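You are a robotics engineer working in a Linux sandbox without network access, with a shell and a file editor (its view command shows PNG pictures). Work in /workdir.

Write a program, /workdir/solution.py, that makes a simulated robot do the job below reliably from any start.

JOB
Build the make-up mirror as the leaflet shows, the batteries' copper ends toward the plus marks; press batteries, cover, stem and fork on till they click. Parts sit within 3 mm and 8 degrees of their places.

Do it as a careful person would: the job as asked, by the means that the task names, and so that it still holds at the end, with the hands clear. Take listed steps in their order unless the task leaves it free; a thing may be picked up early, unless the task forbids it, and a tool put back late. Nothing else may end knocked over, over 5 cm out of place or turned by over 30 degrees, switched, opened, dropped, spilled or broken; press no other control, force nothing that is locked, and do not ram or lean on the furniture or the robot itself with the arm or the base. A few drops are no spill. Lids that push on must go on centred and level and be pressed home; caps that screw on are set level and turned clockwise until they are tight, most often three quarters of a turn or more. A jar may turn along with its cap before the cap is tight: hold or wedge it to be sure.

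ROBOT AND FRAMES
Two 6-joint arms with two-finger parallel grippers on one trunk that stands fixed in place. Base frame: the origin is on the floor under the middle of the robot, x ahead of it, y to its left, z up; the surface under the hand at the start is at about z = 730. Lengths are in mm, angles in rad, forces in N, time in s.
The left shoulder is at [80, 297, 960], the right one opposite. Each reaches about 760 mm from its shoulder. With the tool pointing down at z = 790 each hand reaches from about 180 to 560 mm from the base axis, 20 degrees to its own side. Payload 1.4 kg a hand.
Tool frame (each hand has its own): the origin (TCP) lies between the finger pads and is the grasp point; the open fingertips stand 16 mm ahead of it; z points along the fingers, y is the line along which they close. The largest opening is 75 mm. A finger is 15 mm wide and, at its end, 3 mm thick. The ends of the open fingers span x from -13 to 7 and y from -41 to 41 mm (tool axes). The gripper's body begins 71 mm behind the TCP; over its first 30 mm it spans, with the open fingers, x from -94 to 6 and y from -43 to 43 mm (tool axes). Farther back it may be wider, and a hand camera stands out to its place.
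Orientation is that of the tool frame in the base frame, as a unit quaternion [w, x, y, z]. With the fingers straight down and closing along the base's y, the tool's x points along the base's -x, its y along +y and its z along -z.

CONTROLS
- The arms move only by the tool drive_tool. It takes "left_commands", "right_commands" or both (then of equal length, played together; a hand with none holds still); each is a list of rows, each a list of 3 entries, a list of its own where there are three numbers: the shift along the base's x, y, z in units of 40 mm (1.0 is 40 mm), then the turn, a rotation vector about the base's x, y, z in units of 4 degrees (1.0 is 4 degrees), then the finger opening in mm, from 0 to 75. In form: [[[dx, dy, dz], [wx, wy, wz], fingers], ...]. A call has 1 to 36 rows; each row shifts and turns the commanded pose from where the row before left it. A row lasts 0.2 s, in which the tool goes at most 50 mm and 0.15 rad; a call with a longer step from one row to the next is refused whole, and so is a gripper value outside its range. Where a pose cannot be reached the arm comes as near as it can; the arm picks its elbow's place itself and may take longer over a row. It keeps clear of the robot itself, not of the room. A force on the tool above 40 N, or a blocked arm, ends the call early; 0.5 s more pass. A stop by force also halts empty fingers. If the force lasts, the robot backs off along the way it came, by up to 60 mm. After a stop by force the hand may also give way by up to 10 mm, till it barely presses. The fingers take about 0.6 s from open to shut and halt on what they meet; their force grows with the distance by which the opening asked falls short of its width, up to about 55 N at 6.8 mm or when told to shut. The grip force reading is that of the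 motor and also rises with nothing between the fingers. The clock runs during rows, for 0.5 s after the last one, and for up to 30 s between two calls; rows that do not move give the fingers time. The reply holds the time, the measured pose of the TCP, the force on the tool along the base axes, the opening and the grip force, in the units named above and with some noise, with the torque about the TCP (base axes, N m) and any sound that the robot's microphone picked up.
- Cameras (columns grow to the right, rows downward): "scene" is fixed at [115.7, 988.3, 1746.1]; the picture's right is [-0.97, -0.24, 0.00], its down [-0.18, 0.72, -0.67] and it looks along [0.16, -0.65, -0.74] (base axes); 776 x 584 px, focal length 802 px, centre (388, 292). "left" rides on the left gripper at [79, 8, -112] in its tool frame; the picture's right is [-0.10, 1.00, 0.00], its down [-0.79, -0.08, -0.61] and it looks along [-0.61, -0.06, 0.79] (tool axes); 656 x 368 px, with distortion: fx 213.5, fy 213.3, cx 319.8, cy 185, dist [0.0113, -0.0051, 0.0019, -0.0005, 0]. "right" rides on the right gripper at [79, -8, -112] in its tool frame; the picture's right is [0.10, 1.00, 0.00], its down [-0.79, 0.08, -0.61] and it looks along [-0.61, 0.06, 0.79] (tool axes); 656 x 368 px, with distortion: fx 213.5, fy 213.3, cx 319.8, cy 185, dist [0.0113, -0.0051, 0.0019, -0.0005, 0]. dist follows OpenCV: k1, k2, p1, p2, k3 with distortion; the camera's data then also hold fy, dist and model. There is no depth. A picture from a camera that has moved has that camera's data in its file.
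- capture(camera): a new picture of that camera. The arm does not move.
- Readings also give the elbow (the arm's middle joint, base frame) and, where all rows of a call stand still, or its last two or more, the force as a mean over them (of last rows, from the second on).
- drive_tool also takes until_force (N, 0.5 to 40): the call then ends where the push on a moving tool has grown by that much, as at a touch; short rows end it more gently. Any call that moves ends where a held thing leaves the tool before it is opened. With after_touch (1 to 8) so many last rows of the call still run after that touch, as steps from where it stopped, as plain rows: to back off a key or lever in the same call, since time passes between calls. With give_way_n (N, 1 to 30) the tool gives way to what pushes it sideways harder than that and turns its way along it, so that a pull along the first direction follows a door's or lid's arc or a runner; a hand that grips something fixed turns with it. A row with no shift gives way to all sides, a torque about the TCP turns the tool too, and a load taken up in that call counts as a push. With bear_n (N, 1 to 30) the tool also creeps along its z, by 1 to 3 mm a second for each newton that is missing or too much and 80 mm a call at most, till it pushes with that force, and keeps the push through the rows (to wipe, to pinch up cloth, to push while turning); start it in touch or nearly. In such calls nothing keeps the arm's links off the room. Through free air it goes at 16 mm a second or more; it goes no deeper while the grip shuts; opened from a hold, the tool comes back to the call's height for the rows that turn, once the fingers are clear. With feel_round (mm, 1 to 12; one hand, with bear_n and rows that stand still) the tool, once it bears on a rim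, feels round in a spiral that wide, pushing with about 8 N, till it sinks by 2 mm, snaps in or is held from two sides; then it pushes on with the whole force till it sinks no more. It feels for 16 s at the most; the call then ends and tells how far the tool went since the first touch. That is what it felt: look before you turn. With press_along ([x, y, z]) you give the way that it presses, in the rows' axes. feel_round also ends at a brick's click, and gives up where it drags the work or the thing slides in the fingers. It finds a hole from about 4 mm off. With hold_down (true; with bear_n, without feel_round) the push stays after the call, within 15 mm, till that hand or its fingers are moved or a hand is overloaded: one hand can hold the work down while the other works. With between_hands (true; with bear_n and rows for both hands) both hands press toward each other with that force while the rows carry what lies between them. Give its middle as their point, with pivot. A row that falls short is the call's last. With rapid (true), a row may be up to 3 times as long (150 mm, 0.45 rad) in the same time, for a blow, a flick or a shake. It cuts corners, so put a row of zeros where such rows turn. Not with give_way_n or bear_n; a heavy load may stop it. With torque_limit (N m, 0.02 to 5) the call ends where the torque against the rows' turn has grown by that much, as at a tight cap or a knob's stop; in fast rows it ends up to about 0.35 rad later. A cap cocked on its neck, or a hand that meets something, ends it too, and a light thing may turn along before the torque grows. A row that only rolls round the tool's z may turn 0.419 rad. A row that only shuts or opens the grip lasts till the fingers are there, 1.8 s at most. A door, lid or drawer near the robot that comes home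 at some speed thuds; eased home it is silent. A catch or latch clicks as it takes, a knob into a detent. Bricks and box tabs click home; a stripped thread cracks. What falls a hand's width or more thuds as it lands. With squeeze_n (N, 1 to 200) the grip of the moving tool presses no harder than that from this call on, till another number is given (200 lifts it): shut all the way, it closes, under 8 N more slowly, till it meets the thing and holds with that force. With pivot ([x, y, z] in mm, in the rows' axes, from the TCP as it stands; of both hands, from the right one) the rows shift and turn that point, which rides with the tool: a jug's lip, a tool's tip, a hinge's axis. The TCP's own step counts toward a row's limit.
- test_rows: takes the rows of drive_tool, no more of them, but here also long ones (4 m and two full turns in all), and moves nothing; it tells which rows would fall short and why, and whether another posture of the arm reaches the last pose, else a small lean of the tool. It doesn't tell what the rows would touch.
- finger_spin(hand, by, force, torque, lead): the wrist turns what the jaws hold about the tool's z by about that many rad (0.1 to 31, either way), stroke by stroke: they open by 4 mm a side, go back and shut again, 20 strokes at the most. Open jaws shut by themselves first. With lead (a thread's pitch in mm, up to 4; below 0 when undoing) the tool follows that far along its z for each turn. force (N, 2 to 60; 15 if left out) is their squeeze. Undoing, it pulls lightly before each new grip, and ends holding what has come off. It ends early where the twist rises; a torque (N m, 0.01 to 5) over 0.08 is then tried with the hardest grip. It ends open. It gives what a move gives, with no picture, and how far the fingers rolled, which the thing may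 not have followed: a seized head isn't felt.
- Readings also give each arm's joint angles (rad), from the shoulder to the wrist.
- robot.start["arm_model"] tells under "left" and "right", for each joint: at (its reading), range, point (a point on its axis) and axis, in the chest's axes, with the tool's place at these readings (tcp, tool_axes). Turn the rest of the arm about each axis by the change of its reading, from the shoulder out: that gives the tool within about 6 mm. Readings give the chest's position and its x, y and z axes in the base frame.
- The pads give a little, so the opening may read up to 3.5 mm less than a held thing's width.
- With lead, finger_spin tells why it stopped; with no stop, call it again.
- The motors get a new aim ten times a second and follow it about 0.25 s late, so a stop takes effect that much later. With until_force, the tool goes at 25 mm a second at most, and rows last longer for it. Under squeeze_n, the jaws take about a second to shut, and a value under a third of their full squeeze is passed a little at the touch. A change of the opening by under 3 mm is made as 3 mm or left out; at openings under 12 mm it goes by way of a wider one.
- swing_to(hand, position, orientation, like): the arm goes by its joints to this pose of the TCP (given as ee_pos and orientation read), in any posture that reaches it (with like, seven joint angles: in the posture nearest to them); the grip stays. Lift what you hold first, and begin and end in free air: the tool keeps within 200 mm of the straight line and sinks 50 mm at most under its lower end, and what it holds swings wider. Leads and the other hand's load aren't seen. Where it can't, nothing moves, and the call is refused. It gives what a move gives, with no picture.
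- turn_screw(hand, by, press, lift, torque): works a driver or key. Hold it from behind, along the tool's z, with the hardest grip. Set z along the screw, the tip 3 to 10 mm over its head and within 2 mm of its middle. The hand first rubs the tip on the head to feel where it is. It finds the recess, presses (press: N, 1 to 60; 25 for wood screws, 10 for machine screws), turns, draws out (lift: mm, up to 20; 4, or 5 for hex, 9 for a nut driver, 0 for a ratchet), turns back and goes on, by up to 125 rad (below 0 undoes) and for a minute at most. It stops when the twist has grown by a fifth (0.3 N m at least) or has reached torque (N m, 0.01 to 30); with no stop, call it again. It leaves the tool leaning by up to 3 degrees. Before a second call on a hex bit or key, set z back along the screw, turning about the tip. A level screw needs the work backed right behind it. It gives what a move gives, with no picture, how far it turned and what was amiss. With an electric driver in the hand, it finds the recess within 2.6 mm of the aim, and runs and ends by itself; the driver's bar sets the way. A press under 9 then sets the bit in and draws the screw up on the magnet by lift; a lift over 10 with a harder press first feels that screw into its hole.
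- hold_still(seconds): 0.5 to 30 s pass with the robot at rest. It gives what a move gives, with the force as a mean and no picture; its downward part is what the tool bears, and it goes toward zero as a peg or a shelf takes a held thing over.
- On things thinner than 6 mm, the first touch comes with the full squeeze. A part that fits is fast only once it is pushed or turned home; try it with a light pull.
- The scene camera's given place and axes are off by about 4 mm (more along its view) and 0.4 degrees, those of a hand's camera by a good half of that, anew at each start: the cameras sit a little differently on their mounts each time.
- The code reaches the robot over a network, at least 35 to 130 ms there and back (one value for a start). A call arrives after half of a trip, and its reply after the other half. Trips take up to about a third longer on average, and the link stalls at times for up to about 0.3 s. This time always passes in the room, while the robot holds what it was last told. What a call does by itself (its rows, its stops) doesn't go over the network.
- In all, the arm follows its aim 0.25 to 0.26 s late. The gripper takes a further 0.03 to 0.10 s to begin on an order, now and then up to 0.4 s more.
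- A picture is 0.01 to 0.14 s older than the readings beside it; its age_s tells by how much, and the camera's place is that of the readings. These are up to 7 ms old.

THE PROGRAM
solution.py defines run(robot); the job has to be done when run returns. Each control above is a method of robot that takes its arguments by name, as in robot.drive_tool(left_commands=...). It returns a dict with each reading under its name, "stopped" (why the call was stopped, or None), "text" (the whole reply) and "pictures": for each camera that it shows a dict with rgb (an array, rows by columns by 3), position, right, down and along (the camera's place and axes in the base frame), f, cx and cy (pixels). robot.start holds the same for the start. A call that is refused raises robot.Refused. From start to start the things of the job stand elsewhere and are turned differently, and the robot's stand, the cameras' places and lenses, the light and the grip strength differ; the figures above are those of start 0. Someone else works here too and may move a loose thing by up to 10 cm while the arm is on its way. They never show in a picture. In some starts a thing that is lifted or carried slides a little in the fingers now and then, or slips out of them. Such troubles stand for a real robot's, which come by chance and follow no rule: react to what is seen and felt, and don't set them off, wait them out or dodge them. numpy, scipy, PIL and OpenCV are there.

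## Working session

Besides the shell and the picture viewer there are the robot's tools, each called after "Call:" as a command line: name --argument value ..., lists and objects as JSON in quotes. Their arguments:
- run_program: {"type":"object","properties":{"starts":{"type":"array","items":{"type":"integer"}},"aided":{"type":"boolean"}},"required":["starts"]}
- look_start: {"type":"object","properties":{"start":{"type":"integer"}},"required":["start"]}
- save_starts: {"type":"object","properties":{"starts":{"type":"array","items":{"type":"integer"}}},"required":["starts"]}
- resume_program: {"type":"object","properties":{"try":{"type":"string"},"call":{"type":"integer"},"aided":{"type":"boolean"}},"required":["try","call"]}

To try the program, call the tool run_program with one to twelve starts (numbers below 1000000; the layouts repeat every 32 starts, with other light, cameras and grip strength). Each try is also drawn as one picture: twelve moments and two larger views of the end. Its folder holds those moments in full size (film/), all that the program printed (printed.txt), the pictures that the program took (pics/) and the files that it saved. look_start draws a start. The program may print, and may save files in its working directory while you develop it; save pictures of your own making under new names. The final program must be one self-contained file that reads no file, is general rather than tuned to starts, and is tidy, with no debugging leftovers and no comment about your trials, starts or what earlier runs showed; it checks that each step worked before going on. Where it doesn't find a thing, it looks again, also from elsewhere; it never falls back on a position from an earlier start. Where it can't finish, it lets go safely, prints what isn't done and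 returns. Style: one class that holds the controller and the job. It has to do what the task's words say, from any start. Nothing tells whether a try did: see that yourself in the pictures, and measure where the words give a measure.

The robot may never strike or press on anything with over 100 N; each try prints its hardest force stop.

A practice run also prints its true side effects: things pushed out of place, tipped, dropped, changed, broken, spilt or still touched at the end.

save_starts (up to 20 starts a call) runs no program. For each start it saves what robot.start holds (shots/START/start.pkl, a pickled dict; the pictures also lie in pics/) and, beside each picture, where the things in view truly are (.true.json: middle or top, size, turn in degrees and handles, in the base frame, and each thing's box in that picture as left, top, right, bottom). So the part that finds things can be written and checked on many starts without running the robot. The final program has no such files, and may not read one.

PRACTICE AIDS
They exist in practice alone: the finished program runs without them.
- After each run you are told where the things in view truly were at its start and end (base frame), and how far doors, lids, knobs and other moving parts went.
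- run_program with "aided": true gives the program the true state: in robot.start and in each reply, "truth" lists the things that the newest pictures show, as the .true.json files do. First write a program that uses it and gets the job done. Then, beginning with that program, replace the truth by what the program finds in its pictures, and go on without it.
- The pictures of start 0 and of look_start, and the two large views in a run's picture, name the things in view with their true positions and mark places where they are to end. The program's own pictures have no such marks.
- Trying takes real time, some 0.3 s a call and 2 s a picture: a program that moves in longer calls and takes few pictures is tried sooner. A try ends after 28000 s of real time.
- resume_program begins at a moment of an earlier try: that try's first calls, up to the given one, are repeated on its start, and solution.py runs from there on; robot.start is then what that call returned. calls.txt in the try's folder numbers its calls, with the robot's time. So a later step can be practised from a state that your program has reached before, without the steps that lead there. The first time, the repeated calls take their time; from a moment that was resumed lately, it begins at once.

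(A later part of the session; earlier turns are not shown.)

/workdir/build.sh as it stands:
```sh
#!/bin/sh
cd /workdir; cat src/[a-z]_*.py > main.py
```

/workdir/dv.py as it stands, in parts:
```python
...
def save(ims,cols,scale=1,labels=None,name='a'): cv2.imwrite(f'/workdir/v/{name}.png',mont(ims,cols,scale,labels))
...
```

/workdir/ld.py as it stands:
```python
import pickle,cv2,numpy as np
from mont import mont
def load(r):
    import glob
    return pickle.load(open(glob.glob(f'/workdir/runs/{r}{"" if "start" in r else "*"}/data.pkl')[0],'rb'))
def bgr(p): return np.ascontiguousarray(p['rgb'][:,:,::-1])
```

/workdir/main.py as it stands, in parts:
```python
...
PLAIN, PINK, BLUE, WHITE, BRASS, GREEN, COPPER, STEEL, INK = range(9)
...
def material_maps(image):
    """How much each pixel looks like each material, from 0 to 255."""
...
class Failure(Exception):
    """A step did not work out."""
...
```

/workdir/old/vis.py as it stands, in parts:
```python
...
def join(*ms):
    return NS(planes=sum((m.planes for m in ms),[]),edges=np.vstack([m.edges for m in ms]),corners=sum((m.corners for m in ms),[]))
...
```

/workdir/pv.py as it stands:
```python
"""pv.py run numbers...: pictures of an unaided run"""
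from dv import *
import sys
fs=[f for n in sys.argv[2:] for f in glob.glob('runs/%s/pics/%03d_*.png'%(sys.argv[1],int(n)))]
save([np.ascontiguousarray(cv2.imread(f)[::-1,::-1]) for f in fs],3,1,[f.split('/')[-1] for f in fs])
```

Call:
run_program --starts '[234,236,237,238,239,240]' --aided true

```text
start 234: the program ran to its end; ended at 356 s after 139 calls; force stops 0; side effects: none; picture: runs/078_start234/film.png
truly, at the start (base frame, mm): earring dish middle [365.0, -375.0, 747.0], turned 81.0 degrees; round mirror middle [509.0, -264.0, 799.0], turned -95.0 degrees; battery middle [393.0, 231.0, 747.0], turned 166.0 degrees; battery middle [628.0, 133.0, 737.0], turned 93.0 degrees; battery cover middle [295.0, 51.0, 750.0], turned 166.0 degrees; mirror stem middle [400.0, -272.0, 754.0], turned -38.0 degrees; mirror fork middle [508.0, 121.0, 751.0], turned -35.0 degrees; mirror base middle [465.0, -34.0, 758.0], turned -95.0 degrees; blue work board middle [445.0, -32.0, 766.0], turned -95.0 degrees; make-up mirror leaflet middle [772.0, -195.0, 863.0], turned -95.0 degrees
truly, at the end (base frame, mm): earring dish middle [365.0, -375.0, 747.0], turned 81.0 degrees; round mirror middle [510.0, -264.0, 799.0], turned -95.0 degrees; battery middle [393.0, 232.0, 747.0], turned 166.0 degrees; battery middle [628.0, 133.0, 737.0], turned 93.0 degrees; battery cover middle [471.0, 30.0, 774.0], turned 85.0 degrees; mirror stem middle [400.0, -272.0, 754.0], turned -38.0 degrees; mirror fork middle [508.0, 122.0, 751.0], turned -35.0 degrees; mirror base middle [465.0, -34.0, 758.0], turned -95.0 degrees; blue work board middle [445.0, -32.0, 766.0], turned -95.0 degrees; make-up mirror leaflet middle [772.0, -195.0, 863.0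], turned -95.0 degrees
~[106 cover is not where it was]+Pcove  real 835 cpu 50

start 236: the program ran to its end; ended at 423 s after 173 calls; force stops 0; side effects: none; picture: runs/078_start236/film.png
truly, at the start (base frame, mm): earring dish middle [401.0, -348.0, 752.0], turned -70.0 degrees; round mirror middle [621.0, -259.0, 799.0], turned -87.0 degrees; battery middle [357.0, -3.0, 742.0], turned -148.0 degrees; battery middle [383.0, 107.0, 747.0], turned -164.0 degrees; battery cover middle [451.0, 273.0, 752.0], turned -108.0 degrees; mirror stem middle [556.0, -233.0, 754.0], turned 102.0 degrees; mirror fork middle [575.0, 210.0, 751.0], turned -67.0 degrees
truly, at the end (base frame, mm): earring dish middle [401.0, -348.0, 752.0], turned -70.0 degrees; round mirror middle [621.0, -259.0, 799.0], turned -87.0 degrees; battery middle [357.0, -3.0, 742.0], turned -148.0 degrees; battery middle [383.0, 107.0, 747.0], turned -164.0 degrees; battery cover middle [541.0, 26.0, 774.0], turned -87.0 degrees; mirror stem middle [556.0, -233.0, 754.0], turned 102.0 degrees; mirror fork middle [575.0, 210.0, 751.0], turned -67.0 degrees; mirror base middle [544.0, -38.0, 758.0], turned -87.0 degrees; blue work board middle [524.0, -39.0, 766.0], turned -87.0 degrees; make-up mirror leaflet middle [875.0, 0.0, 863.0], turned -96.0 degrees
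~[117 cover slipped out of the fingers]~+Pcove  real 1002 cpu 57

start 237: the program ran to its end; ended at 458 s after 178 calls; force stops 0; side effects: none; picture: runs/078_start237/film.png
truly, at the start (base frame, mm): earring dish middle [352.0, -280.0, 746.0], turned 63.0 degrees; round mirror middle [531.0, -144.0, 799.0], turned -88.0 degrees; battery middle [552.0, 188.0, 747.0], turned -106.0 degrees; battery middle [608.0, 319.0, 737.0], turned -55.0 degrees; battery cover middle [575.0, 111.0, 752.0], turned 173.0 degrees; mirror stem middle [469.0, -101.0, 754.0], turned -93.0 degrees; mirror fork middle [381.0, 398.0, 750.0], turned -29.0 degrees; mirror base middle [457.0, 78.0, 758.0], turned -88.0 degrees; blue work board middle [437.0, 77.0, 766.0], turned -88.0 degrees
truly, at the end (base frame, mm): earring dish middle [352.0, -280.0, 746.0], turned 63.0 degrees; round mirror middle [531.0, -144.0, 799.0], turned -88.0 degrees; battery middle [552.0, 188.0, 747.0], turned -106.0 degrees; battery middle [608.0, 319.0, 737.0], turned -55.0 degrees; battery cover middle [454.0, 142.0, 774.0], turned -88.0 degrees; mirror stem middle [469.0, -101.0, 754.0], turned -93.0 degrees; mirror fork middle [381.0, 398.0, 750.0], turned -29.0 degrees; mirror base middle [457.0, 78.0, 758.0], turned -88.0 degrees; blue work board middle [437.0, 77.0, 766.0], turned -88.0 degrees; make-up mirror leaflet middle [765.0, 129.0, 863.0], turned -86.0 degrees
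~[105 cover is not where it was][118 cover is not where it was][131 cover is not where it was]~+Pcove  real 1024 cpu 68

start 238: the program ran to its end; ended at 375 s after 154 calls; force stops 0; side effects: none; picture: runs/078_start238/film.png
truly, at the start (base frame, mm): earring dish middle [372.0, -245.0, 752.0], turned 75.0 degrees; round mirror middle [461.0, -228.0, 799.0], turned -95.0 degrees; battery middle [429.0, 247.0, 747.0], turned 127.0 degrees; battery middle [249.0, 159.0, 737.0], turned 75.0 degrees; battery cover middle [298.0, 319.0, 752.0], turned 64.0 degrees; mirror stem middle [552.0, -42.0, 749.0], turned 84.0 degrees; mirror fork middle [597.0, 242.0, 747.0], turned 96.0 degrees; mirror base middle [417.0, 2.0, 758.0], turned -95.0 degrees; blue work board middle [397.0, 4.0, 766.0], turned -95.0 degrees
truly, at the end (base frame, mm): earring dish middle [372.0, -245.0, 752.0], turned 75.0 degrees; round mirror middle [461.0, -228.0, 799.0], turned -95.0 degrees; battery middle [249.0, 159.0, 737.0], turned 75.0 degrees; battery cover middle [423.0, 66.0, 774.0], turned -96.0 degrees; mirror stem middle [552.0, -42.0, 749.0], turned 84.0 degrees; mirror fork middle [597.0, 242.0, 747.0], turned 96.0 degrees; mirror base middle [417.0, 2.0, 758.0], turned -95.0 degrees; blue work board middle [397.0, 4.0, 766.0], turned -95.0 degrees; make-up mirror leaflet middle [758.0, -38.0, 863.0], turned -95.0 degrees
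[52 cover slipped out of the fingers]~+Pcove  real 878 cpu 52

start 239: the program ran to its end; ended at 346 s after 139 calls; force stops 0; side effects: none; picture: runs/078_start239/film.png
truly, at the start (base frame, mm): earring dish middle [316.0, -205.0, 752.0], turned -123.0 degrees; round mirror middle [530.0, -161.0, 799.0], turned -92.0 degrees; battery middle [449.0, 253.0, 747.0], turned 157.0 degrees; battery middle [321.0, 135.0, 747.0], turned -65.0 degrees; battery cover middle [588.0, 98.0, 752.0], turned 22.0 degrees; mirror stem middle [478.0, -113.0, 754.0], turned -7.0 degrees; mirror fork middle [587.0, 260.0, 750.0], turned 134.0 degrees; mirror base middle [471.0, 66.0, 758.0], turned -92.0 degrees; blue work board middle [451.0, 67.0, 766.0], turned -92.0 degrees
truly, at the end (base frame, mm): earring dish middle [316.0, -205.0, 752.0], turned -123.0 degrees; round mirror middle [530.0, -161.0, 799.0], turned -92.0 degrees; battery middle [449.0, 253.0, 747.0], turned 157.0 degrees; battery middle [321.0, 135.0, 747.0], turned -65.0 degrees; battery cover middle [473.0, 130.0, 774.0], turned 88.0 degrees; mirror stem middle [478.0, -113.0, 754.0], turned -7.0 degrees; mirror fork middle [587.0, 260.0, 750.0], turned 134.0 degrees; mirror base middle [471.0, 66.0, 758.0], turned -92.0 degrees; blue work board middle [451.0, 67.0, 766.0], turned -92.0 degrees; make-up mirror leaflet middle [817.0, 7.0, 863.0], turned -94.0 degrees
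~[105 cover is not where it was]+Pcove  real 806 cpu 49

start 240: the program ran to its end; ended at 440 s after 171 calls; force stops 0; side effects: none; picture: runs/078_start240/film.png
truly, at the start (base frame, mm): earring dish middle [440.0, -376.0, 752.0], turned 67.0 degrees; round mirror middle [557.0, -344.0, 799.0], turned -92.0 degrees; battery middle [363.0, 128.0, 747.0], turned -97.0 degrees; battery middle [366.0, -9.0, 747.0], turned -66.0 degrees; battery cover middle [636.0, -91.0, 751.0], turned -174.0 degrees; mirror stem middle [356.0, -334.0, 754.0], turned 165.0 degrees; mirror fork middle [563.0, 168.0, 751.0], turned 159.0 degrees; mirror base middle [502.0, -116.0, 758.0], turned -92.0 degrees; blue work board middle [482.0, -115.0, 766.0], turned -92.0 degrees
truly, at the end (base frame, mm): earring dish middle [440.0, -376.0, 752.0], turned 67.0 degrees; round mirror middle [557.0, -344.0, 799.0], turned -92.0 degrees; battery middle [363.0, 128.0, 747.0], turned -97.0 degrees; battery middle [366.0, -9.0, 747.0], turned -66.0 degrees; battery cover middle [505.0, -52.0, 774.0], turned 87.0 degrees; mirror stem middle [356.0, -334.0, 754.0], turned 165.0 degrees; mirror fork middle [563.0, 168.0, 751.0], turned 159.0 degrees; mirror base middle [502.0, -116.0, 758.0], turned -92.0 degrees; blue work board middle [482.0, -115.0, 766.0], turned -92.0 degrees; make-up mirror leaflet middle [842.0, -95.0, 863.0], turned -98.0 degrees
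[73 cover is not where it was]~~~+Pcove  real 1031 cpu 69
```

```bash
cd /workdir; for r in 237 240 236; do echo "== $r"; sed -n '/TURNED/,$p' runs/078_start$r/log.txt | grep -v -E 'TEXT' | cut -c1-120; done; cat final.sh; ./final.sh; diff old/solution_076.py solution.py; awk 'length>140' solution.py | wc -l; python -m pyflakes solution.py 2>&1 | head
```

```text
== 237
  74 TURNED -0.9999322148718254
  80 spot cover True [ 376.6 -187.6  753.7] up 1.00
  80 plan cover l w55 tilt 24 24 cost 0.9 seat
  83 FLIP up -1.00
  83 plan cover r w55 tilt 33 58 cost 5.6 spot
  92 plan cover r w55 tilt False 57 cost 3.7 spot
  100 plan cover l w55 tilt 50 40 cost 1.3 seat
  105 TROUBLE the cover is not where it was
  113 spot cover True [342.2 -23.3 774.4] up -0.00
  113 plan cover l w55 tilt 50 40 cost 3.3 seat
  118 TROUBLE the cover is not where it was
  126 spot cover True [342.4 -22.7 773.8] up -0.01
  126 plan cover l w55 tilt 42 48 cost 5.3 seat
  131 TROUBLE the cover is not where it was
  139 spot cover True [343.2 -24.1 774.8] up -0.00
  139 plan cover r w55 tilt 14 58 cost 7.1 spot
  147 plan cover r w55 tilt False 58 cost 6.7 spot
  155 plan cover l w55 tilt 0 0 cost 0.3 seat
  172 peck True t1(0.1 0.1 21.8) (-0.4 -0.2 6.8) (0.1 -0.0 2.4)
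  176 press True 3 15N[-0.4 -0.2 -1.2]
  178 cover DONE  t=458
== 240
  62 TURNED 0.9998104065576405
  68 spot cover True [ 415.8 -224.7  753.5] up -1.00
  68 plan cover r w55 tilt 56 28 cost 9.4 spot
  70 upset cover [  2.2   4.2  -4.5  -0.  -10.1   0.5] 0.31
  70 plan cover l w55 tilt 37 42 cost 7.1 spot
  73 TROUBLE the cover is not where it was
  80 spot cover True [ 379.4 -191.2  752.8] up 1.00
  80 plan cover r w55 tilt 8 7 cost 0.5 seat
  82 FLIP up -1.00
  82 plan cover l w55 tilt 56 33 cost 6.6 spot
  92 plan cover l w55 tilt False 34 cost 3.6 spot
  100 upset cover [ 0.   0.6  7.4  0.1 -6.9  0.2] 0.92
  100 plan cover r w55 tilt 50 32 cost 1.5 seat
  103 FLIP up -0.12
  103 plan cover l w55 tilt 36 51 cost 5.9 spot
  112 upset cover [ 13.8  -0.2   7.3  -0.3 -13.8  -0. ] 0.91
  112 plan cover l w55 tilt False 46 cost 2.9 spot
  120 FLIP up -1.00
  120 upset cover [  5.4  -0.1  24.9 179.9  -1.7   0.7] 0.56
  120 plan cover r w55 tilt 33 58 cost 7.9 spot
  129 plan cover r w55 tilt False 57 cost 4.9 spot
  144 spot cover True [440.5 160.5 775.3] up 0.00
  144 plan cover l w55 tilt 49 40 cost 2.4 seat
  164 peck True t0(-0.8 -0.5 17.0) (-0.1 0.2 8.4) (-0.6 0.8 2.2)
  169 press True 4 20N[-0.2  0.2  0.1]
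  171 cover DONE  t=440
== 236
  76 TURNED -0.9998159951870581
  82 spot cover True [ 442.1 -241.7  753.3] up 1.00
  82 plan cover r w55 tilt 32 32 cost 1.9 seat
  86 FLIP up -1.00
  86 plan cover l w55 tilt 48 42 cost 7.1 spot
  96 plan cover l w55 tilt False 42 cost 4.6 spot
  104 plan cover l w55 tilt 41 48 cost 2.7 seat
  117 TROUBLE the cover slipped out of the fingers
  123 spot cover True [412.5 177.4 764.5] up 1.00
  123 plan cover l w55 tilt 32 32 cost 1.7 seat
  125 FLIP up -1.00
  125 plan cover l w55 tilt 31 58 cost 6.8 spot
  133 plan cover l w55 tilt False 58 cost 4.9 spot
  136 upset cover [ 4.7  0.  -0.2 -0.   1.6 -0.1] 0.30
  148 spot cover True [418.2 -68.  775.5] up 0.01
  148 plan cover r w55 tilt 57 32 cost 2.5 seat
  166 peck True t1(-0.1 0.1 23.0) (-0.8 -0.8 7.6) (-1.6 -0.3 2.5)
  171 press True 4 19N[-0.8  1.3 -3.6]
  173 cover DONE  t=423
#!/bin/bash
cd /workdir; ./build.sh; { cat main.py; printf '\n\ndef run(robot):\n    MirrorBuilder(robot).build()\n'; } > solution.py
401a402,406
> # After a fall, the cover and the dish may also stand on edge or lie upside down.
> ON_EDGE = {'cover': [(shift(0, 12, 27.5) @ turn(0, PI / 2), 180), (shift(-12, 0, 33.5) @ turn(1, PI / 2), 180)],
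>            'dish': [(shift(-12, 0, 22.7) @ turn(1, 77.3 * DEG), 360)]}
> UPSIDE_DOWN = shift(z=23.8) @ turn(0, PI)
> 
419c424,425
<     lean, way = grid(np.array([9, 18]) * DEG, steps(0, 315, 45) * DEG)
---
>     narrow = kind == 'cover' and abs(T[2, 2]) < 0.5
>     lean, way = grid(np.array([3, 6] if narrow else [9, 18]) * DEG, steps(0, 315, 45) * DEG)
499a506,507
>         holds += [pinches(T @ shift(steps(-16, 16, 16), 0, 9) @ DOWN, width, steps(60, 300, 8), 8, cost, False)
>                   for T, width, cost in ((np.eye(4), 55, 1.5), (quarter, 67, 3.5))]
503c511,512
<                  pinches(around @ shift(0, 26, 18) @ turn(0, -0.2) @ DOWN, 3, steps(-60, 60, 15), 10, 1.0, False)]
---
>                  pinches(around @ shift(0, 26, 18) @ turn(0, -0.2) @ DOWN, 3, steps(-60, 60, 15), 10, 1.0, False),
>                  pinches(shift(z=15) @ around[:12], 55, steps(-56, 56, 8), 10, 1.5, False)]
739a749,766
> def looks_flipped(view, M):
>     """Whether the cover shows in a view to be the other way round than in the pose M.
>     Its open side has a rim that is brighter than what lies within it and around it."""
>     eye = inverse(M)[:3, 3] - (0, 0, 12)
>     bits = outline(oblong(33.5, 27.5, 23.6 * (eye[2] > 0))).bits
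>     bits = bits[(np.abs(bits[:, :2]) < (26, 20)).any(1), None]
>     points = carry(M, bits[..., :3] + steps(-3, 7, 0.5)[:, None] * np.cross((0, 0, 1), bits[..., 3:6]))
>     pixels = project(view, points)
>     clear = (norm(pixels[:, 0] - pixels[:, -1]) > 6) & in_picture(view, points).all(1)
>     clear &= unscreened(view, points[:, 9], 'cover') & unscreened(view, points[:, -1], 'cover')
>     if clear.sum() < 20 or abs(unit(eye)[2]) < 0.35:
>         return False
>     red = sample(view.image, pixels[clear])[..., 0] + 0.01
>     around, rim, within = (red[:, a:b].mean(1) for a, b in ((0, 4), (8, 12), (14, 19)))
>     ridge = np.percentile(1 - np.maximum(around, within) / rim, 80)
>     return ridge > 0.075 if eye[2] > 0 else ridge < 0.025
> 
> 
845c872
< def seek(views, board, heights, name, kind, random, around=None, reach=0, known=(), count=4):
---
> def seek(views, board, heights, name, kind, rests, random, around=None, reach=0, known=(), count=4):
857c884
<     for rest, period in RESTS[kind]:
---
>     for rest, period in rests:
947c974
<         self.lost, self.done, self.adrift = set(), set(), set()
---
>         self.lost, self.fallen, self.done, self.adrift = set(), set(), set(), set()
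1330a1358,1359
>         if name == 'cover' and name in self.fallen and anchor == 'board' and looks_flipped(view, M[0] @ fit.pose):
>             self.reckon_moved(name, UPSIDE_DOWN)
1456c1485,1487
<         fits = [fit for heights in floors if views for fit in seek(views, board, heights, name, kind, self.random, around, reach, known)]
---
>         rests = RESTS[kind] + (ON_EDGE[kind] + [(UPSIDE_DOWN, 10)] * (kind == 'dish') if name in self.fallen else [])
>         fits = [fit for heights in floors if views
>                 for fit in seek(views, board, heights, name, kind, rests, self.random, around, reach, known)]
1603,1604c1634,1635
<     def spots(self, name, count=600):
<         """Poses in which the part can be set down on the board, away from all else."""
---
>     def spots(self, name, rests, count=600):
>         """Poses in which the part can be set down on the board in one of these ways, away from all else."""
1606c1637,1640
<         rests = np.array([rest for rest, _ in RESTS[kind]])[self.random.integers(len(RESTS[kind]), size=count)]
---
>         count *= 4 if name in self.fallen else 1
>         rests = self.random.choice([rest for rest, _ in rests], count)
>         if name in self.fallen:
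>             rests = rests @ self.random.choice(ALIKE[kind], count)
1627c1661
<     def best_detour(self, name, starts):
---
>     def best_detour(self, name, starts, rests):
1629c1663
<         grips, spots, ends = self.grips[PARTS[name]], self.spots(name), {}
---
>         grips, spots, ends = self.grips[PARTS[name]], self.spots(name, rests), {}
1650c1684,1685
<         """The best next move of a part: with which hand and hold, and whether to its seat or to a spot on the way there."""
---
>         """The best next move of a part: with which hand and hold, and whether to its seat or to a spot on the way there.
>         A part that lies upside down is stood on edge first, or else taken to where that can be done."""
1664c1699
<                 best = min(best, self.best_detour(name, starts), key=lambda m: m.cost)
---
>                 best = min(best, self.best_detour(name, starts, RESTS[kind]), key=lambda m: m.cost)
1666a1702,1704
>         if name in self.fallen and any(len(s.holds) for s in starts):
>             for rests in (ON_EDGE[kind], [(UPSIDE_DOWN, 0)]):
>                 best = best if np.isfinite(best.cost) else self.best_detour(name, starts, rests)
1716d1753
<                 self.failed_holds.pop()
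1806a1844
>             self.fallen |= {name} & ON_EDGE.keys()
1835c1873,1874
<         if not self.look(hand, name).shows[name]:
---
>         topples = name == 'dish' and abs(spot[2, 2]) < 0.7
>         if not self.look(hand, name).shows[name] or topples:
0
python3.13: No module named pyflakes
```

```bash
cd /workdir && cp solution.py old/solution_079.py
```

```text
(no output)
```

Call:
run_program --starts '[1007,1008,1009,1010,1011,1012,1013,1014]'

```text
start 1007: the program ran to its end; ended at 635 s after 276 calls; force stops 0; side effects: none; picture: runs/079_start1007/film.png
truly, at the start (base frame, mm): earring dish middle [316.0, -205.0, 752.0], turned -123.0 degrees; round mirror middle [530.0, -161.0, 799.0], turned -92.0 degrees; battery middle [449.0, 253.0, 747.0], turned 157.0 degrees; battery middle [321.0, 135.0, 747.0], turned -65.0 degrees; battery cover middle [588.0, 98.0, 752.0], turned 22.0 degrees; mirror stem middle [478.0, -113.0, 754.0], turned -7.0 degrees; mirror fork middle [587.0, 260.0, 750.0], turned 134.0 degrees; mirror base middle [471.0, 66.0, 758.0], turned -92.0 degrees; blue work board middle [451.0, 67.0, 766.0], turned -92.0 degrees
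truly, at the end (base frame, mm): earring dish middle [469.0, 3.0, 774.0], turned 151.0 degrees; round mirror middle [471.0, 66.0, 934.0], turned -91.0 degrees; battery cover middle [473.0, 130.0, 774.0], turned -91.0 degrees; mirror stem middle [471.0, 66.0, 812.0], turned 179.0 degrees; mirror fork middle [471.0, 66.0, 896.0], turned 88.0 degrees

start 1008: the program ran to its end; ended at 574 s after 276 calls; force stops 0; side effects: none; picture: runs/079_start1008/film.png
truly, at the start (base frame, mm): earring dish middle [440.0, -376.0, 752.0], turned 67.0 degrees; round mirror middle [557.0, -344.0, 799.0], turned -92.0 degrees; battery middle [363.0, 128.0, 747.0], turned -97.0 degrees; battery middle [366.0, -9.0, 747.0], turned -66.0 degrees; battery cover middle [636.0, -91.0, 751.0], turned -174.0 degrees; mirror stem middle [356.0, -334.0, 754.0], turned 165.0 degrees; mirror fork middle [563.0, 168.0, 751.0], turned 159.0 degrees; mirror base middle [502.0, -116.0, 758.0], turned -92.0 degrees; blue work board middle [482.0, -115.0, 766.0], turned -92.0 degrees
truly, at the end (base frame, mm): earring dish middle [500.0, -182.0, 774.0], turned 69.0 degrees; round mirror middle [502.0, -117.0, 934.0], turned -93.0 degrees; battery cover middle [505.0, -53.0, 774.0], turned -93.0 degrees; mirror stem middle [502.0, -117.0, 812.0], turned -92.0 degrees; mirror fork middle [502.0, -117.0, 896.0], turned 88.0 degrees

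start 1009: the program ran to its end; ended at 635 s after 283 calls; force stops 0; side effects: none; picture: runs/079_start1009/film.png
truly, at the start (base frame, mm): earring dish middle [360.0, -337.0, 752.0], turned -33.0 degrees; round mirror middle [489.0, -293.0, 799.0], turned -88.0 degrees; battery middle [380.0, 90.0, 747.0], turned -98.0 degrees; battery middle [525.0, 199.0, 747.0], turned -89.0 degrees; battery cover middle [599.0, -8.0, 742.0], turned -58.0 degrees; mirror stem middle [548.0, -129.0, 749.0], turned 17.0 degrees; mirror fork middle [513.0, 80.0, 749.0], turned -61.0 degrees; mirror base middle [415.0, -71.0, 758.0], turned -88.0 degrees; blue work board middle [395.0, -72.0, 766.0], turned -88.0 degrees
truly, at the end (base frame, mm): earring dish middle [418.0, -135.0, 774.0], turned -128.0 degrees; round mirror middle [415.0, -70.0, 934.0], turned -88.0 degrees; battery cover middle [412.0, -7.0, 774.0], turned -88.0 degrees; mirror stem middle [415.0, -71.0, 812.0], turned -179.0 degrees; mirror fork middle [415.0, -71.0, 896.0], turned 92.0 degrees

start 1010: the program ran to its end; ended at 675 s after 316 calls; force stops 0; side effects: none; picture: runs/079_start1010/film.png
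truly, at the start (base frame, mm): earring dish middle [463.0, -310.0, 752.0], turned -105.0 degrees; round mirror middle [594.0, -254.0, 799.0], turned -86.0 degrees; battery middle [385.0, 65.0, 747.0], turned -163.0 degrees; battery middle [614.0, 209.0, 747.0], turned -127.0 degrees; battery cover middle [473.0, 130.0, 752.0], turned -160.0 degrees; mirror stem middle [356.0, -202.0, 750.0], turned -140.0 degrees; mirror fork middle [507.0, 258.0, 751.0], turned 23.0 degrees; mirror base middle [513.0, -34.0, 758.0], turned -86.0 degrees; blue work board middle [493.0, -35.0, 766.0], turned -86.0 degrees
truly, at the end (base frame, mm): earring dish middle [497.0, -108.0, 774.0], turned -114.0 degrees; round mirror middle [496.0, -43.0, 934.0], turned -89.0 degrees; battery cover middle [495.0, 21.0, 774.0], turned 91.0 degrees; mirror stem middle [496.0, -43.0, 812.0], turned 180.0 degrees; mirror fork middle [496.0, -43.0, 896.0], turned 91.0 degrees

start 1011: the program ran to its end; ended at 538 s after 265 calls; force stops 0; side effects: none; picture: runs/079_start1011/film.png
truly, at the start (base frame, mm): earring dish middle [586.0, -283.0, 752.0], turned 13.0 degrees; round mirror middle [533.0, -234.0, 799.0], turned -96.0 degrees; battery middle [286.0, 185.0, 737.0], turned -44.0 degrees; battery middle [443.0, 307.0, 747.0], turned -63.0 degrees; battery cover middle [646.0, 83.0, 748.0], turned 93.0 degrees; mirror stem middle [488.0, -153.0, 754.0], turned -67.0 degrees; mirror fork middle [560.0, 258.0, 751.0], turned -59.0 degrees
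truly, at the end (base frame, mm): earring dish middle [484.0, -66.0, 774.0], turned 58.0 degrees; round mirror middle [490.0, -4.0, 934.0], turned -95.0 degrees; battery cover middle [496.0, 60.0, 774.0], turned 84.0 degrees; mirror stem middle [490.0, -3.0, 812.0], turned -95.0 degrees; mirror fork middle [490.0, -3.0, 896.0], turned 84.0 degrees

start 1012: the program ran to its end; ended at 691 s after 333 calls; force stops 0; side effects: none; picture: runs/079_start1012/film.png
truly, at the start (base frame, mm): earring dish middle [418.0, -321.0, 749.0], turned 60.0 degrees; round mirror middle [656.0, -228.0, 799.0], turned -86.0 degrees; battery middle [371.0, 247.0, 742.0], turned 32.0 degrees; battery middle [704.0, 161.0, 744.0], turned -166.0 degrees; battery cover middle [389.0, 69.0, 750.0], turned 164.0 degrees; mirror stem middle [687.0, -48.0, 754.0], turned 32.0 degrees; mirror fork middle [534.0, 236.0, 751.0], turned -51.0 degrees; blue work board middle [556.0, -9.0, 766.0], turned -86.0 degrees; mirror base middle [576.0, -8.0, 758.0], turned -86.0 degrees
truly, at the end (base frame, mm): earring dish middle [535.0, -88.0, 774.0], turned -48.0 degrees; round mirror middle [537.0, -24.0, 934.0], turned -93.0 degrees; battery cover middle [540.0, 39.0, 774.0], turned -93.0 degrees; mirror stem middle [537.0, -25.0, 812.0], turned -92.0 degrees; mirror fork middle [537.0, -25.0, 896.0], turned 88.0 degrees

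start 1013: the program ran to its end; ended at 542 s after 253 calls; force stops 0; side effects: none; picture: runs/079_start1013/film.png
truly, at the start (base frame, mm): earring dish middle [403.0, -436.0, 752.0], turned -98.0 degrees; round mirror middle [544.0, -365.0, 799.0], turned -95.0 degrees; battery middle [547.0, 15.0, 747.0], turned -94.0 degrees; battery middle [631.0, 41.0, 747.0], turned -10.0 degrees; battery cover middle [349.0, -42.0, 752.0], turned -170.0 degrees; mirror stem middle [440.0, -265.0, 754.0], turned -73.0 degrees; mirror fork middle [326.0, 101.0, 745.0], turned 44.0 degrees
truly, at the end (base frame, mm): earring dish middle [494.0, -199.0, 774.0], turned -85.0 degrees; round mirror middle [498.0, -135.0, 934.0], turned -95.0 degrees; battery cover middle [504.0, -72.0, 774.0], turned -95.0 degrees; mirror stem middle [499.0, -135.0, 812.0], turned -94.0 degrees; mirror fork middle [499.0, -135.0, 896.0], turned 86.0 degrees

start 1014: the program ran to its end; ended at 609 s after 279 calls; force stops 0; side effects: none; picture: runs/079_start1014/film.png
truly, at the start (base frame, mm): earring dish middle [263.0, -206.0, 752.0], turned 175.0 degrees; round mirror middle [477.0, -158.0, 799.0], turned -91.0 degrees; battery middle [330.0, 357.0, 747.0], turned 150.0 degrees; battery middle [309.0, 206.0, 747.0], turned 34.0 degrees; battery cover middle [241.0, 81.0, 751.0], turned 43.0 degrees; mirror stem middle [276.0, 3.0, 754.0], turned 58.0 degrees; mirror fork middle [518.0, 256.0, 751.0], turned -125.0 degrees; mirror base middle [414.0, 68.0, 758.0], turned -91.0 degrees; blue work board middle [394.0, 68.0, 766.0], turned -91.0 degrees
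truly, at the end (base frame, mm): earring dish middle [412.0, 4.0, 774.0], turned 80.0 degrees; round mirror middle [414.0, 67.0, 934.0], turned -90.0 degrees; battery cover middle [414.0, 132.0, 774.0], turned -91.0 degrees; mirror stem middle [414.0, 68.0, 812.0], turned -90.0 degrees; mirror fork middle [414.0, 68.0, 896.0], turned -91.0 degrees
```

```bash
cd /workdir; cat runs/079_*/printed.txt; cat > pol.py <<'EOF'
"""pol.py run: the last picture of each try that shows the batteries large"""
from dv import *
import sys
ims=[];labs=[]
for r in sorted(glob.glob('runs/%s_*'%sys.argv[1])):
    c=[]
    for f in sorted(glob.glob(r+'/pics/*.png')):
        n=int(f.split('/')[-1].split('_')[0])
        if not 50<n<220: continue
        im=cv2.imread(f);m=material_maps(im[...,::-1].astype(np.float32)/255)[GREEN]>128;m[:40]=0;m[:,:150]=0;m[:,500:]=0;m&=im.sum(2)>90
        if m.sum()>350: c.append((n,im,np.median(np.argwhere(m),0)))
    for n,im,p in c[-2:]:
        ims.append(np.ascontiguousarray(cv2.resize(cv2.getRectSubPix(im,(200,170),(p[1],p[0])),None,fx=2,fy=2,interpolation=cv2.INTER_CUBIC)[::-1,::-1]));labs.append('%s %d'%(r[-4:],n))
save(ims,4,1,labs)
EOF
python pol.py 079
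```

```text
(no output)
```

View /workdir/v/a.png

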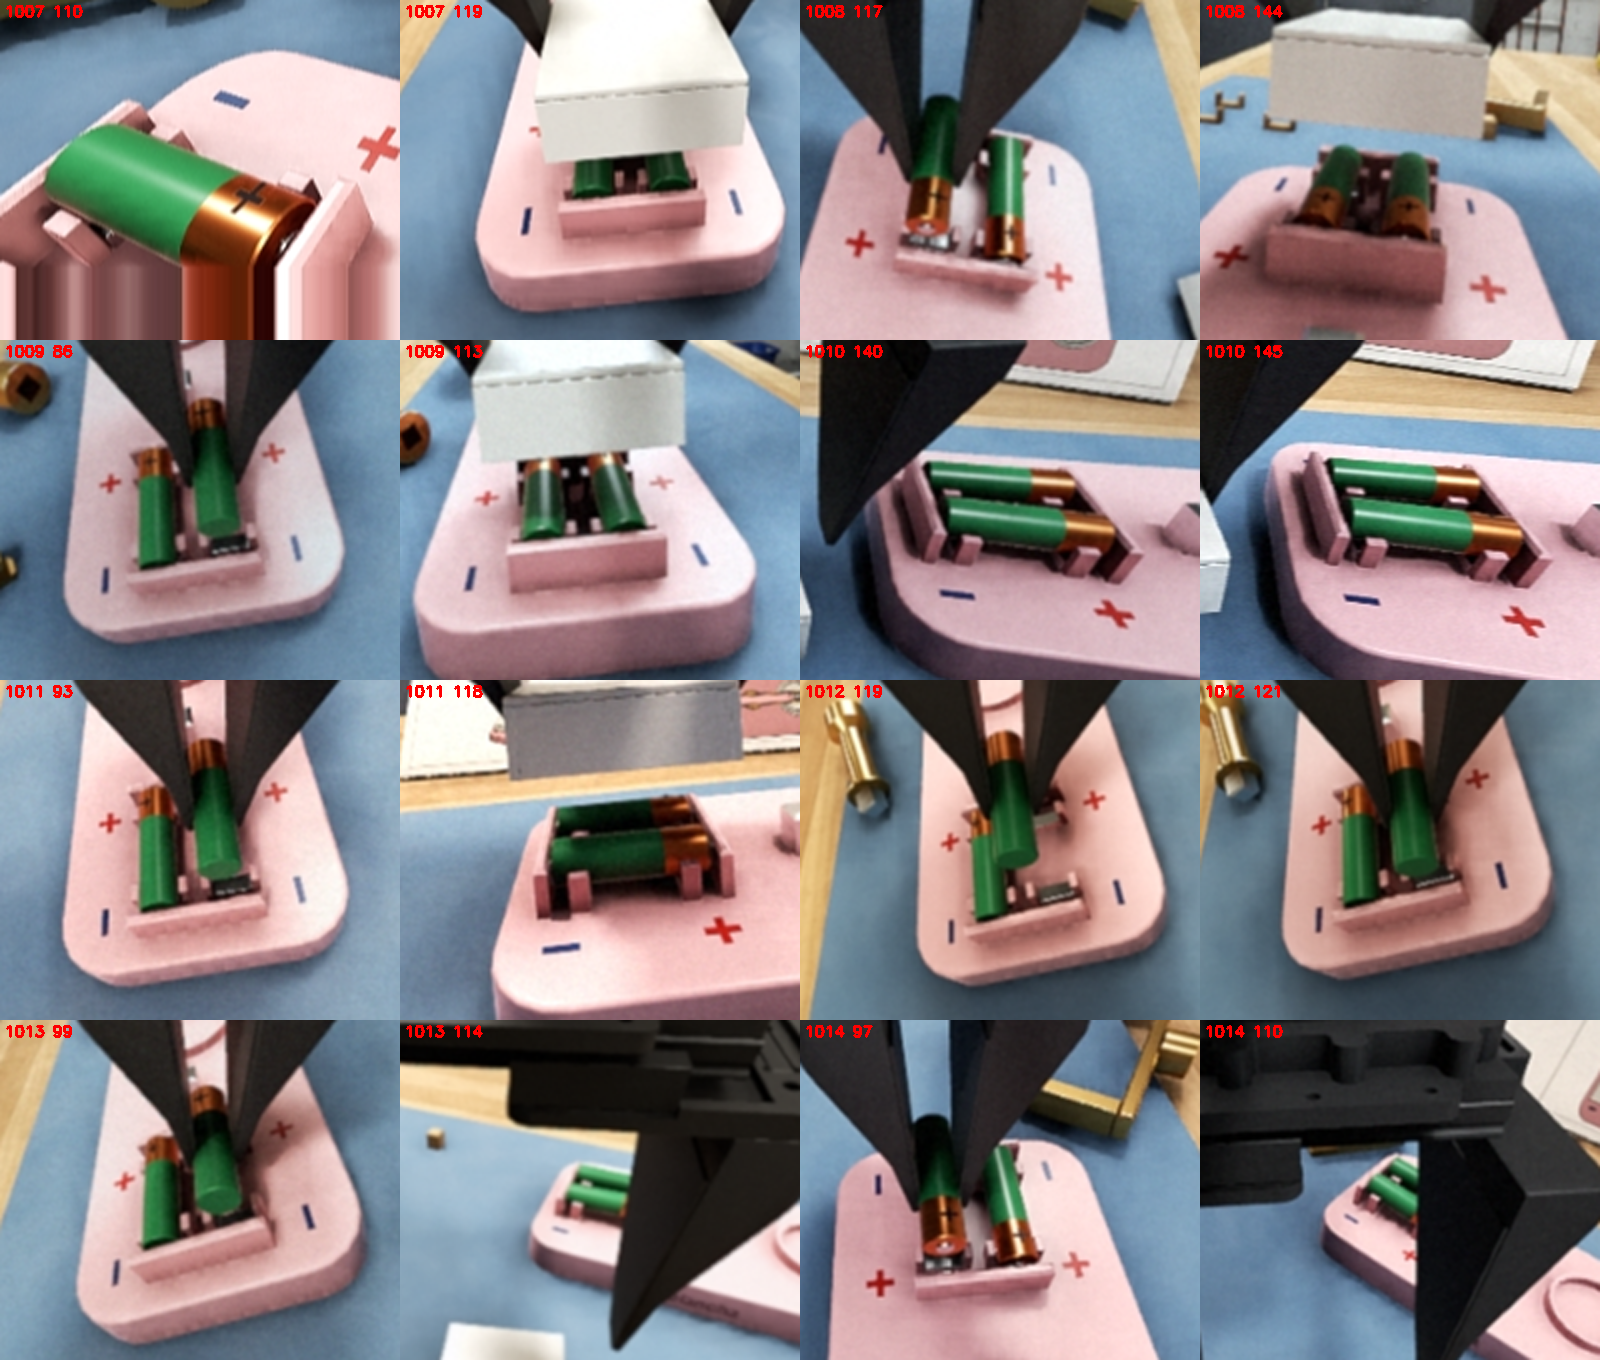

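```bash
cd /workdir && ./ed <<'EOF'
@@ src/h_job.py
<<<<
                troubles.append(str(trouble))
====
                print('Trouble: %s.' % trouble)
                troubles.append(str(trouble))
>>>>
<<<<
        raise Failure('; '.join(dict.fromkeys(troubles)))
====
        raise Failure('the %s could not be fitted' % name)
>>>>
EOF
./final.sh; python -c "import solution"; cp solution.py old/solution_080.py; tail -50 solution.py
```

```text
            self.seat(name, move.goal)
        else:
            self.set_down(name, move.goal)

    def install(self, name):
        """Gets a part into its seat, trying anew after each trouble."""
        self.failed_holds, self.heard_click, self.finishing_tries, troubles = [], False, 0, []
        for _ in range(60):
            try:
                self.advance(name)
            except Failure as trouble:
                print('Trouble: %s.' % trouble)
                troubles.append(str(trouble))
                self.back_off()
            if name in self.done:
                return
            if len(troubles) > 11 or sum('not found' in trouble for trouble in troubles) > 2:
                break
        raise Failure('the %s could not be fitted' % name)

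    def clear_away(self, hand):
        """Empties a hand and takes it out of the way. What can't be put back is let go just over what lies under it."""
        name = self.held(hand)
        if name:
            with suppress(Failure):
                self.put_back(name, for_good=True)
        if self.held(hand):
            self.withdraw(hand, shift(z=-steps(0, 400, 5)) @ self.tool(hand))
            self.let_go(name, 'board', spread(9, 9), self.where(name))
        self.park(hand)

    def build(self):
        """Fits the parts in the leaflet's order. The dish only lies in its ring, so it is checked once more at the end."""
        try:
            self.take_stock(self.survey())
            for name in PARTS:
                self.install(name)
            self.done.remove('dish')
            self.install('dish')
        except Exception as trouble:
            print('Giving up: %s.' % trouble)
        for hand in HANDS:
            with suppress(Failure, self.robot.Refused):
                self.clear_away(hand)
        if PARTS.keys() - self.done:
            print('Not fitted: %s.' % ', '.join(name for name in PARTS if name not in self.done))


def run(robot):
    MirrorBuilder(robot).build()
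```

Call:
run_program --starts '[1015,1016,1017,1018,1019,1020,1021,1022]'

```text
start 1015: the program ran to its end; ended at 612 s after 281 calls; force stops 0; side effects: none; picture: runs/080_start1015/film.png
truly, at the start (base frame, mm): earring dish middle [387.0, -309.0, 752.0], turned -135.0 degrees; round mirror middle [469.0, -270.0, 799.0], turned -89.0 degrees; battery middle [370.0, 105.0, 747.0], turned -67.0 degrees; battery middle [532.0, 234.0, 744.0], turned -162.0 degrees; battery cover middle [264.0, 20.0, 752.0], turned 6.0 degrees; mirror stem middle [382.0, -233.0, 754.0], turned 98.0 degrees; mirror fork middle [408.0, 261.0, 749.0], turned 74.0 degrees; mirror base middle [399.0, -47.0, 758.0], turned -89.0 degrees; blue work board middle [379.0, -47.0, 766.0], turned -89.0 degrees
truly, at the end (base frame, mm): earring dish middle [401.0, -110.0, 774.0], turned -104.0 degrees; round mirror middle [399.0, -47.0, 934.0], turned -89.0 degrees; battery cover middle [398.0, 18.0, 774.0], turned -89.0 degrees; mirror stem middle [399.0, -46.0, 812.0], turned -179.0 degrees; mirror fork middle [399.0, -46.0, 896.0], turned 91.0 degrees
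Trouble: the mirror slipped out of the fingers.

start 1016: the program ran to its end; ended at 676 s after 317 calls; force stops 0; side effects: none; picture: runs/080_start1016/film.png
truly, at the start (base frame, mm): earring dish middle [422.0, -402.0, 752.0], turned 10.0 degrees; round mirror middle [579.0, -325.0, 799.0], turned -92.0 degrees; battery middle [462.0, 44.0, 747.0], turned 39.0 degrees; battery middle [526.0, 102.0, 747.0], turned -132.0 degrees; battery cover middle [441.0, 216.0, 752.0], turned 32.0 degrees; mirror stem middle [331.0, -160.0, 749.0], turned -168.0 degrees; mirror fork middle [674.0, 132.0, 744.0], turned -65.0 degrees; mirror base middle [521.0, -98.0, 758.0], turned -92.0 degrees; blue work board middle [501.0, -97.0, 766.0], turned -92.0 degrees
truly, at the end (base frame, mm): earring dish middle [493.0, -170.0, 774.0], turned 19.0 degrees; round mirror middle [499.0, -107.0, 934.0], turned -96.0 degrees; battery cover middle [505.0, -43.0, 774.0], turned -95.0 degrees; mirror stem middle [499.0, -107.0, 812.0], turned 176.0 degrees; mirror fork middle [499.0, -107.0, 896.0], turned 85.0 degrees

start 1017: the program ran to its end; ended at 664 s after 301 calls; force stops 0; side effects: none; picture: runs/080_start1017/film.png
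truly, at the start (base frame, mm): earring dish middle [319.0, -212.0, 748.0], turned 141.0 degrees; round mirror middle [564.0, -169.0, 799.0], turned -87.0 degrees; battery middle [343.0, 323.0, 747.0], turned -39.0 degrees; battery middle [644.0, 281.0, 737.0], turned -140.0 degrees; battery cover middle [302.0, 121.0, 750.0], turned -160.0 degrees; mirror stem middle [645.0, -119.0, 749.0], turned -1.0 degrees; mirror fork middle [612.0, 191.0, 749.0], turned -178.0 degrees; mirror base middle [487.0, 52.0, 758.0], turned -87.0 degrees; blue work board middle [467.0, 51.0, 766.0], turned -87.0 degrees
truly, at the end (base frame, mm): earring dish middle [492.0, -12.0, 774.0], turned -102.0 degrees; round mirror middle [488.0, 52.0, 934.0], turned -86.0 degrees; battery cover middle [484.0, 115.0, 774.0], turned 93.0 degrees; mirror stem middle [488.0, 51.0, 812.0], turned -176.0 degrees; mirror fork middle [488.0, 51.0, 896.0], turned 94.0 degrees
Trouble: the second battery is not where it was.

start 1018: the program ran to its end; ended at 923 s after 424 calls; force stops 0; side effects: none; picture: runs/080_start1018/film.png
truly, at the start (base frame, mm): earring dish middle [676.0, -139.0, 752.0], turned -86.0 degrees; round mirror middle [617.0, -115.0, 799.0], turned -88.0 degrees; battery middle [373.0, 380.0, 747.0], turned -30.0 degrees; battery middle [675.0, 315.0, 744.0], turned 164.0 degrees; battery cover middle [399.0, 118.0, 752.0], turned -88.0 degrees; mirror stem middle [390.0, -104.0, 750.0], turned 117.0 degrees; mirror fork middle [584.0, 359.0, 751.0], turned 96.0 degrees
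truly, at the end (base frame, mm): earring dish middle [510.0, 32.0, 774.0], turned -95.0 degrees; round mirror middle [513.0, 96.0, 934.0], turned -93.0 degrees; battery cover middle [516.0, 159.0, 774.0], turned 87.0 degrees; mirror stem middle [513.0, 95.0, 812.0], turned 89.0 degrees; mirror fork middle [513.0, 95.0, 896.0], turned 87.0 degrees
Trouble: the first battery slipped out of the fingers.
Trouble: the first battery slipped out of the fingers.
Trouble: the first battery slipped out of the fingers.
Trouble: the stem slipped out of the fingers.
Trouble: the fork is not home.

start 1019: the program ran to its end; ended at 641 s after 294 calls; force stops 0; side effects: none; picture: runs/080_start1019/film.png
truly, at the start (base frame, mm): earring dish middle [194.0, -254.0, 749.0], turned 62.0 degrees; round mirror middle [441.0, -227.0, 799.0], turned -92.0 degrees; battery middle [235.0, 94.0, 747.0], turned 136.0 degrees; battery middle [249.0, 41.0, 747.0], turned 19.0 degrees; battery cover middle [214.0, 193.0, 749.0], turned -96.0 degrees; mirror stem middle [393.0, -211.0, 754.0], turned 171.0 degrees; mirror fork middle [544.0, 267.0, 747.0], turned 87.0 degrees; mirror base middle [386.0, 0.0, 758.0], turned -92.0 degrees; blue work board middle [366.0, 1.0, 766.0], turned -92.0 degrees
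truly, at the end (base frame, mm): earring dish middle [383.0, -64.0, 774.0], turned -148.0 degrees; round mirror middle [386.0, 2.0, 934.0], turned -92.0 degrees; battery cover middle [389.0, 65.0, 774.0], turned -93.0 degrees; mirror stem middle [386.0, 1.0, 812.0], turned -93.0 degrees; mirror fork middle [386.0, 1.0, 896.0], turned 87.0 degrees

start 1020: the program ran to its end; ended at 665 s after 302 calls; force stops 0; side effects: none; picture: runs/080_start1020/film.png
truly, at the start (base frame, mm): earring dish middle [332.0, -274.0, 752.0], turned -122.0 degrees; round mirror middle [527.0, -179.0, 799.0], turned -90.0 degrees; battery middle [578.0, 119.0, 747.0], turned 84.0 degrees; battery middle [359.0, 252.0, 747.0], turned -117.0 degrees; battery cover middle [273.0, 72.0, 748.0], turned 180.0 degrees; mirror stem middle [404.0, -149.0, 754.0], turned -138.0 degrees; mirror fork middle [503.0, 363.0, 749.0], turned -124.0 degrees; mirror base middle [460.0, 45.0, 758.0], turned -90.0 degrees; blue work board middle [440.0, 45.0, 766.0], turned -90.0 degrees; make-up mirror leaflet middle [762.0, 114.0, 863.0], turned -77.0 degrees
truly, at the end (base frame, mm): earring dish middle [462.0, -19.0, 774.0], turned 10.0 degrees; round mirror middle [460.0, 46.0, 934.0], turned -89.0 degrees; battery cover middle [460.0, 110.0, 774.0], turned -89.0 degrees; mirror stem middle [461.0, 46.0, 812.0], turned -179.0 degrees; mirror fork middle [461.0, 46.0, 896.0], turned 90.0 degrees
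Trouble: the second battery slipped out of the fingers.

start 1021: the program ran to its end; ended at 501 s after 238 calls; force stops 0; side effects: none; picture: runs/080_start1021/film.png
truly, at the start (base frame, mm): earring dish middle [338.0, -347.0, 752.0], turned -102.0 degrees; round mirror middle [488.0, -230.0, 799.0], turned -83.0 degrees; battery middle [577.0, -23.0, 737.0], turned -133.0 degrees; battery middle [347.0, 125.0, 747.0], turned -80.0 degrees; battery cover middle [292.0, 286.0, 752.0], turned -65.0 degrees; mirror stem middle [376.0, -188.0, 754.0], turned 125.0 degrees; mirror fork middle [459.0, 177.0, 751.0], turned 124.0 degrees; mirror base middle [397.0, -14.0, 758.0], turned -83.0 degrees; blue work board middle [377.0, -16.0, 766.0], turned -83.0 degrees; make-up mirror leaflet middle [729.0, 5.0, 863.0], turned -82.0 degrees
truly, at the end (base frame, mm): earring dish middle [405.0, -77.0, 774.0], turned 12.0 degrees; round mirror middle [397.0, -15.0, 934.0], turned -84.0 degrees; battery cover middle [389.0, 50.0, 774.0], turned -83.0 degrees; mirror stem middle [397.0, -14.0, 812.0], turned -173.0 degrees; mirror fork middle [397.0, -14.0, 896.0], turned 97.0 degrees

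start 1022: the program ran to its end; ended at 628 s after 286 calls; force stops 0; side effects: none; picture: runs/080_start1022/film.png
truly, at the start (base frame, mm): earring dish middle [302.0, -249.0, 752.0], turned -97.0 degrees; round mirror middle [469.0, -178.0, 799.0], turned -91.0 degrees; battery middle [251.0, 71.0, 747.0], turned 135.0 degrees; battery middle [525.0, 348.0, 747.0], turned -78.0 degrees; battery cover middle [563.0, 65.0, 748.0], turned 27.0 degrees; mirror stem middle [360.0, -182.0, 754.0], turned 4.0 degrees; mirror fork middle [264.0, 180.0, 750.0], turned -42.0 degrees; mirror base middle [409.0, 48.0, 758.0], turned -91.0 degrees; blue work board middle [389.0, 49.0, 766.0], turned -91.0 degrees
truly, at the end (base frame, mm): earring dish middle [408.0, -16.0, 774.0], turned -9.0 degrees; round mirror middle [409.0, 48.0, 934.0], turned -91.0 degrees; battery cover middle [410.0, 112.0, 774.0], turned -91.0 degrees; mirror stem middle [409.0, 48.0, 812.0], turned -90.0 degrees; mirror fork middle [409.0, 48.0, 896.0], turned 89.0 degrees
Trouble: the dish slipped out of the fingers.
Trouble: the dish slipped out of the fingers.
```

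```bash
cd /workdir; n=$(ls runs/080_start1015/pics/*.png | tail -18 | head -15 | sed 's/.*\///; s/_.*//'); python pv.py 080_start1015 $n; tail -42 runs/080_start1015/calls.txt | awk '{printf "%s:%s:%s ",$1,$2,substr($4,1,3)}'
```

```text
240:510.0:cap 241:516.0:dri 242:516.1:cap 243:522.4:dri 244:522.5:cap 245:530.3:dri 246:530.5:cap 247:533.2:dri 248:533.3:cap 249:535.3:dri 250:538.0:dri 251:539.2:dri 252:541.4:dri 253:541.5:cap 254:542.9:dri 255:544.2:dri 256:544.3:cap 257:552.2:dri 258:552.2:cap 259:561.1:dri 260:562.5:dri 261:562.5:cap 262:564.4:dri 263:564.4:cap 264:564.8:cap 265:566.3:dri 266:567.9:dri 267:569.5:dri 268:570.5:dri 269:571.8:dri 270:574.0:dri 271:582.1:dri 272:583.2:dri 273:586.5:dri 274:586.5:cap 275:592.0:dri 276:592.1:cap 277:596.5:dri 278:596.5:cap 279:604.5:dri 280:604.6:cap 281:612.1:dri 
```

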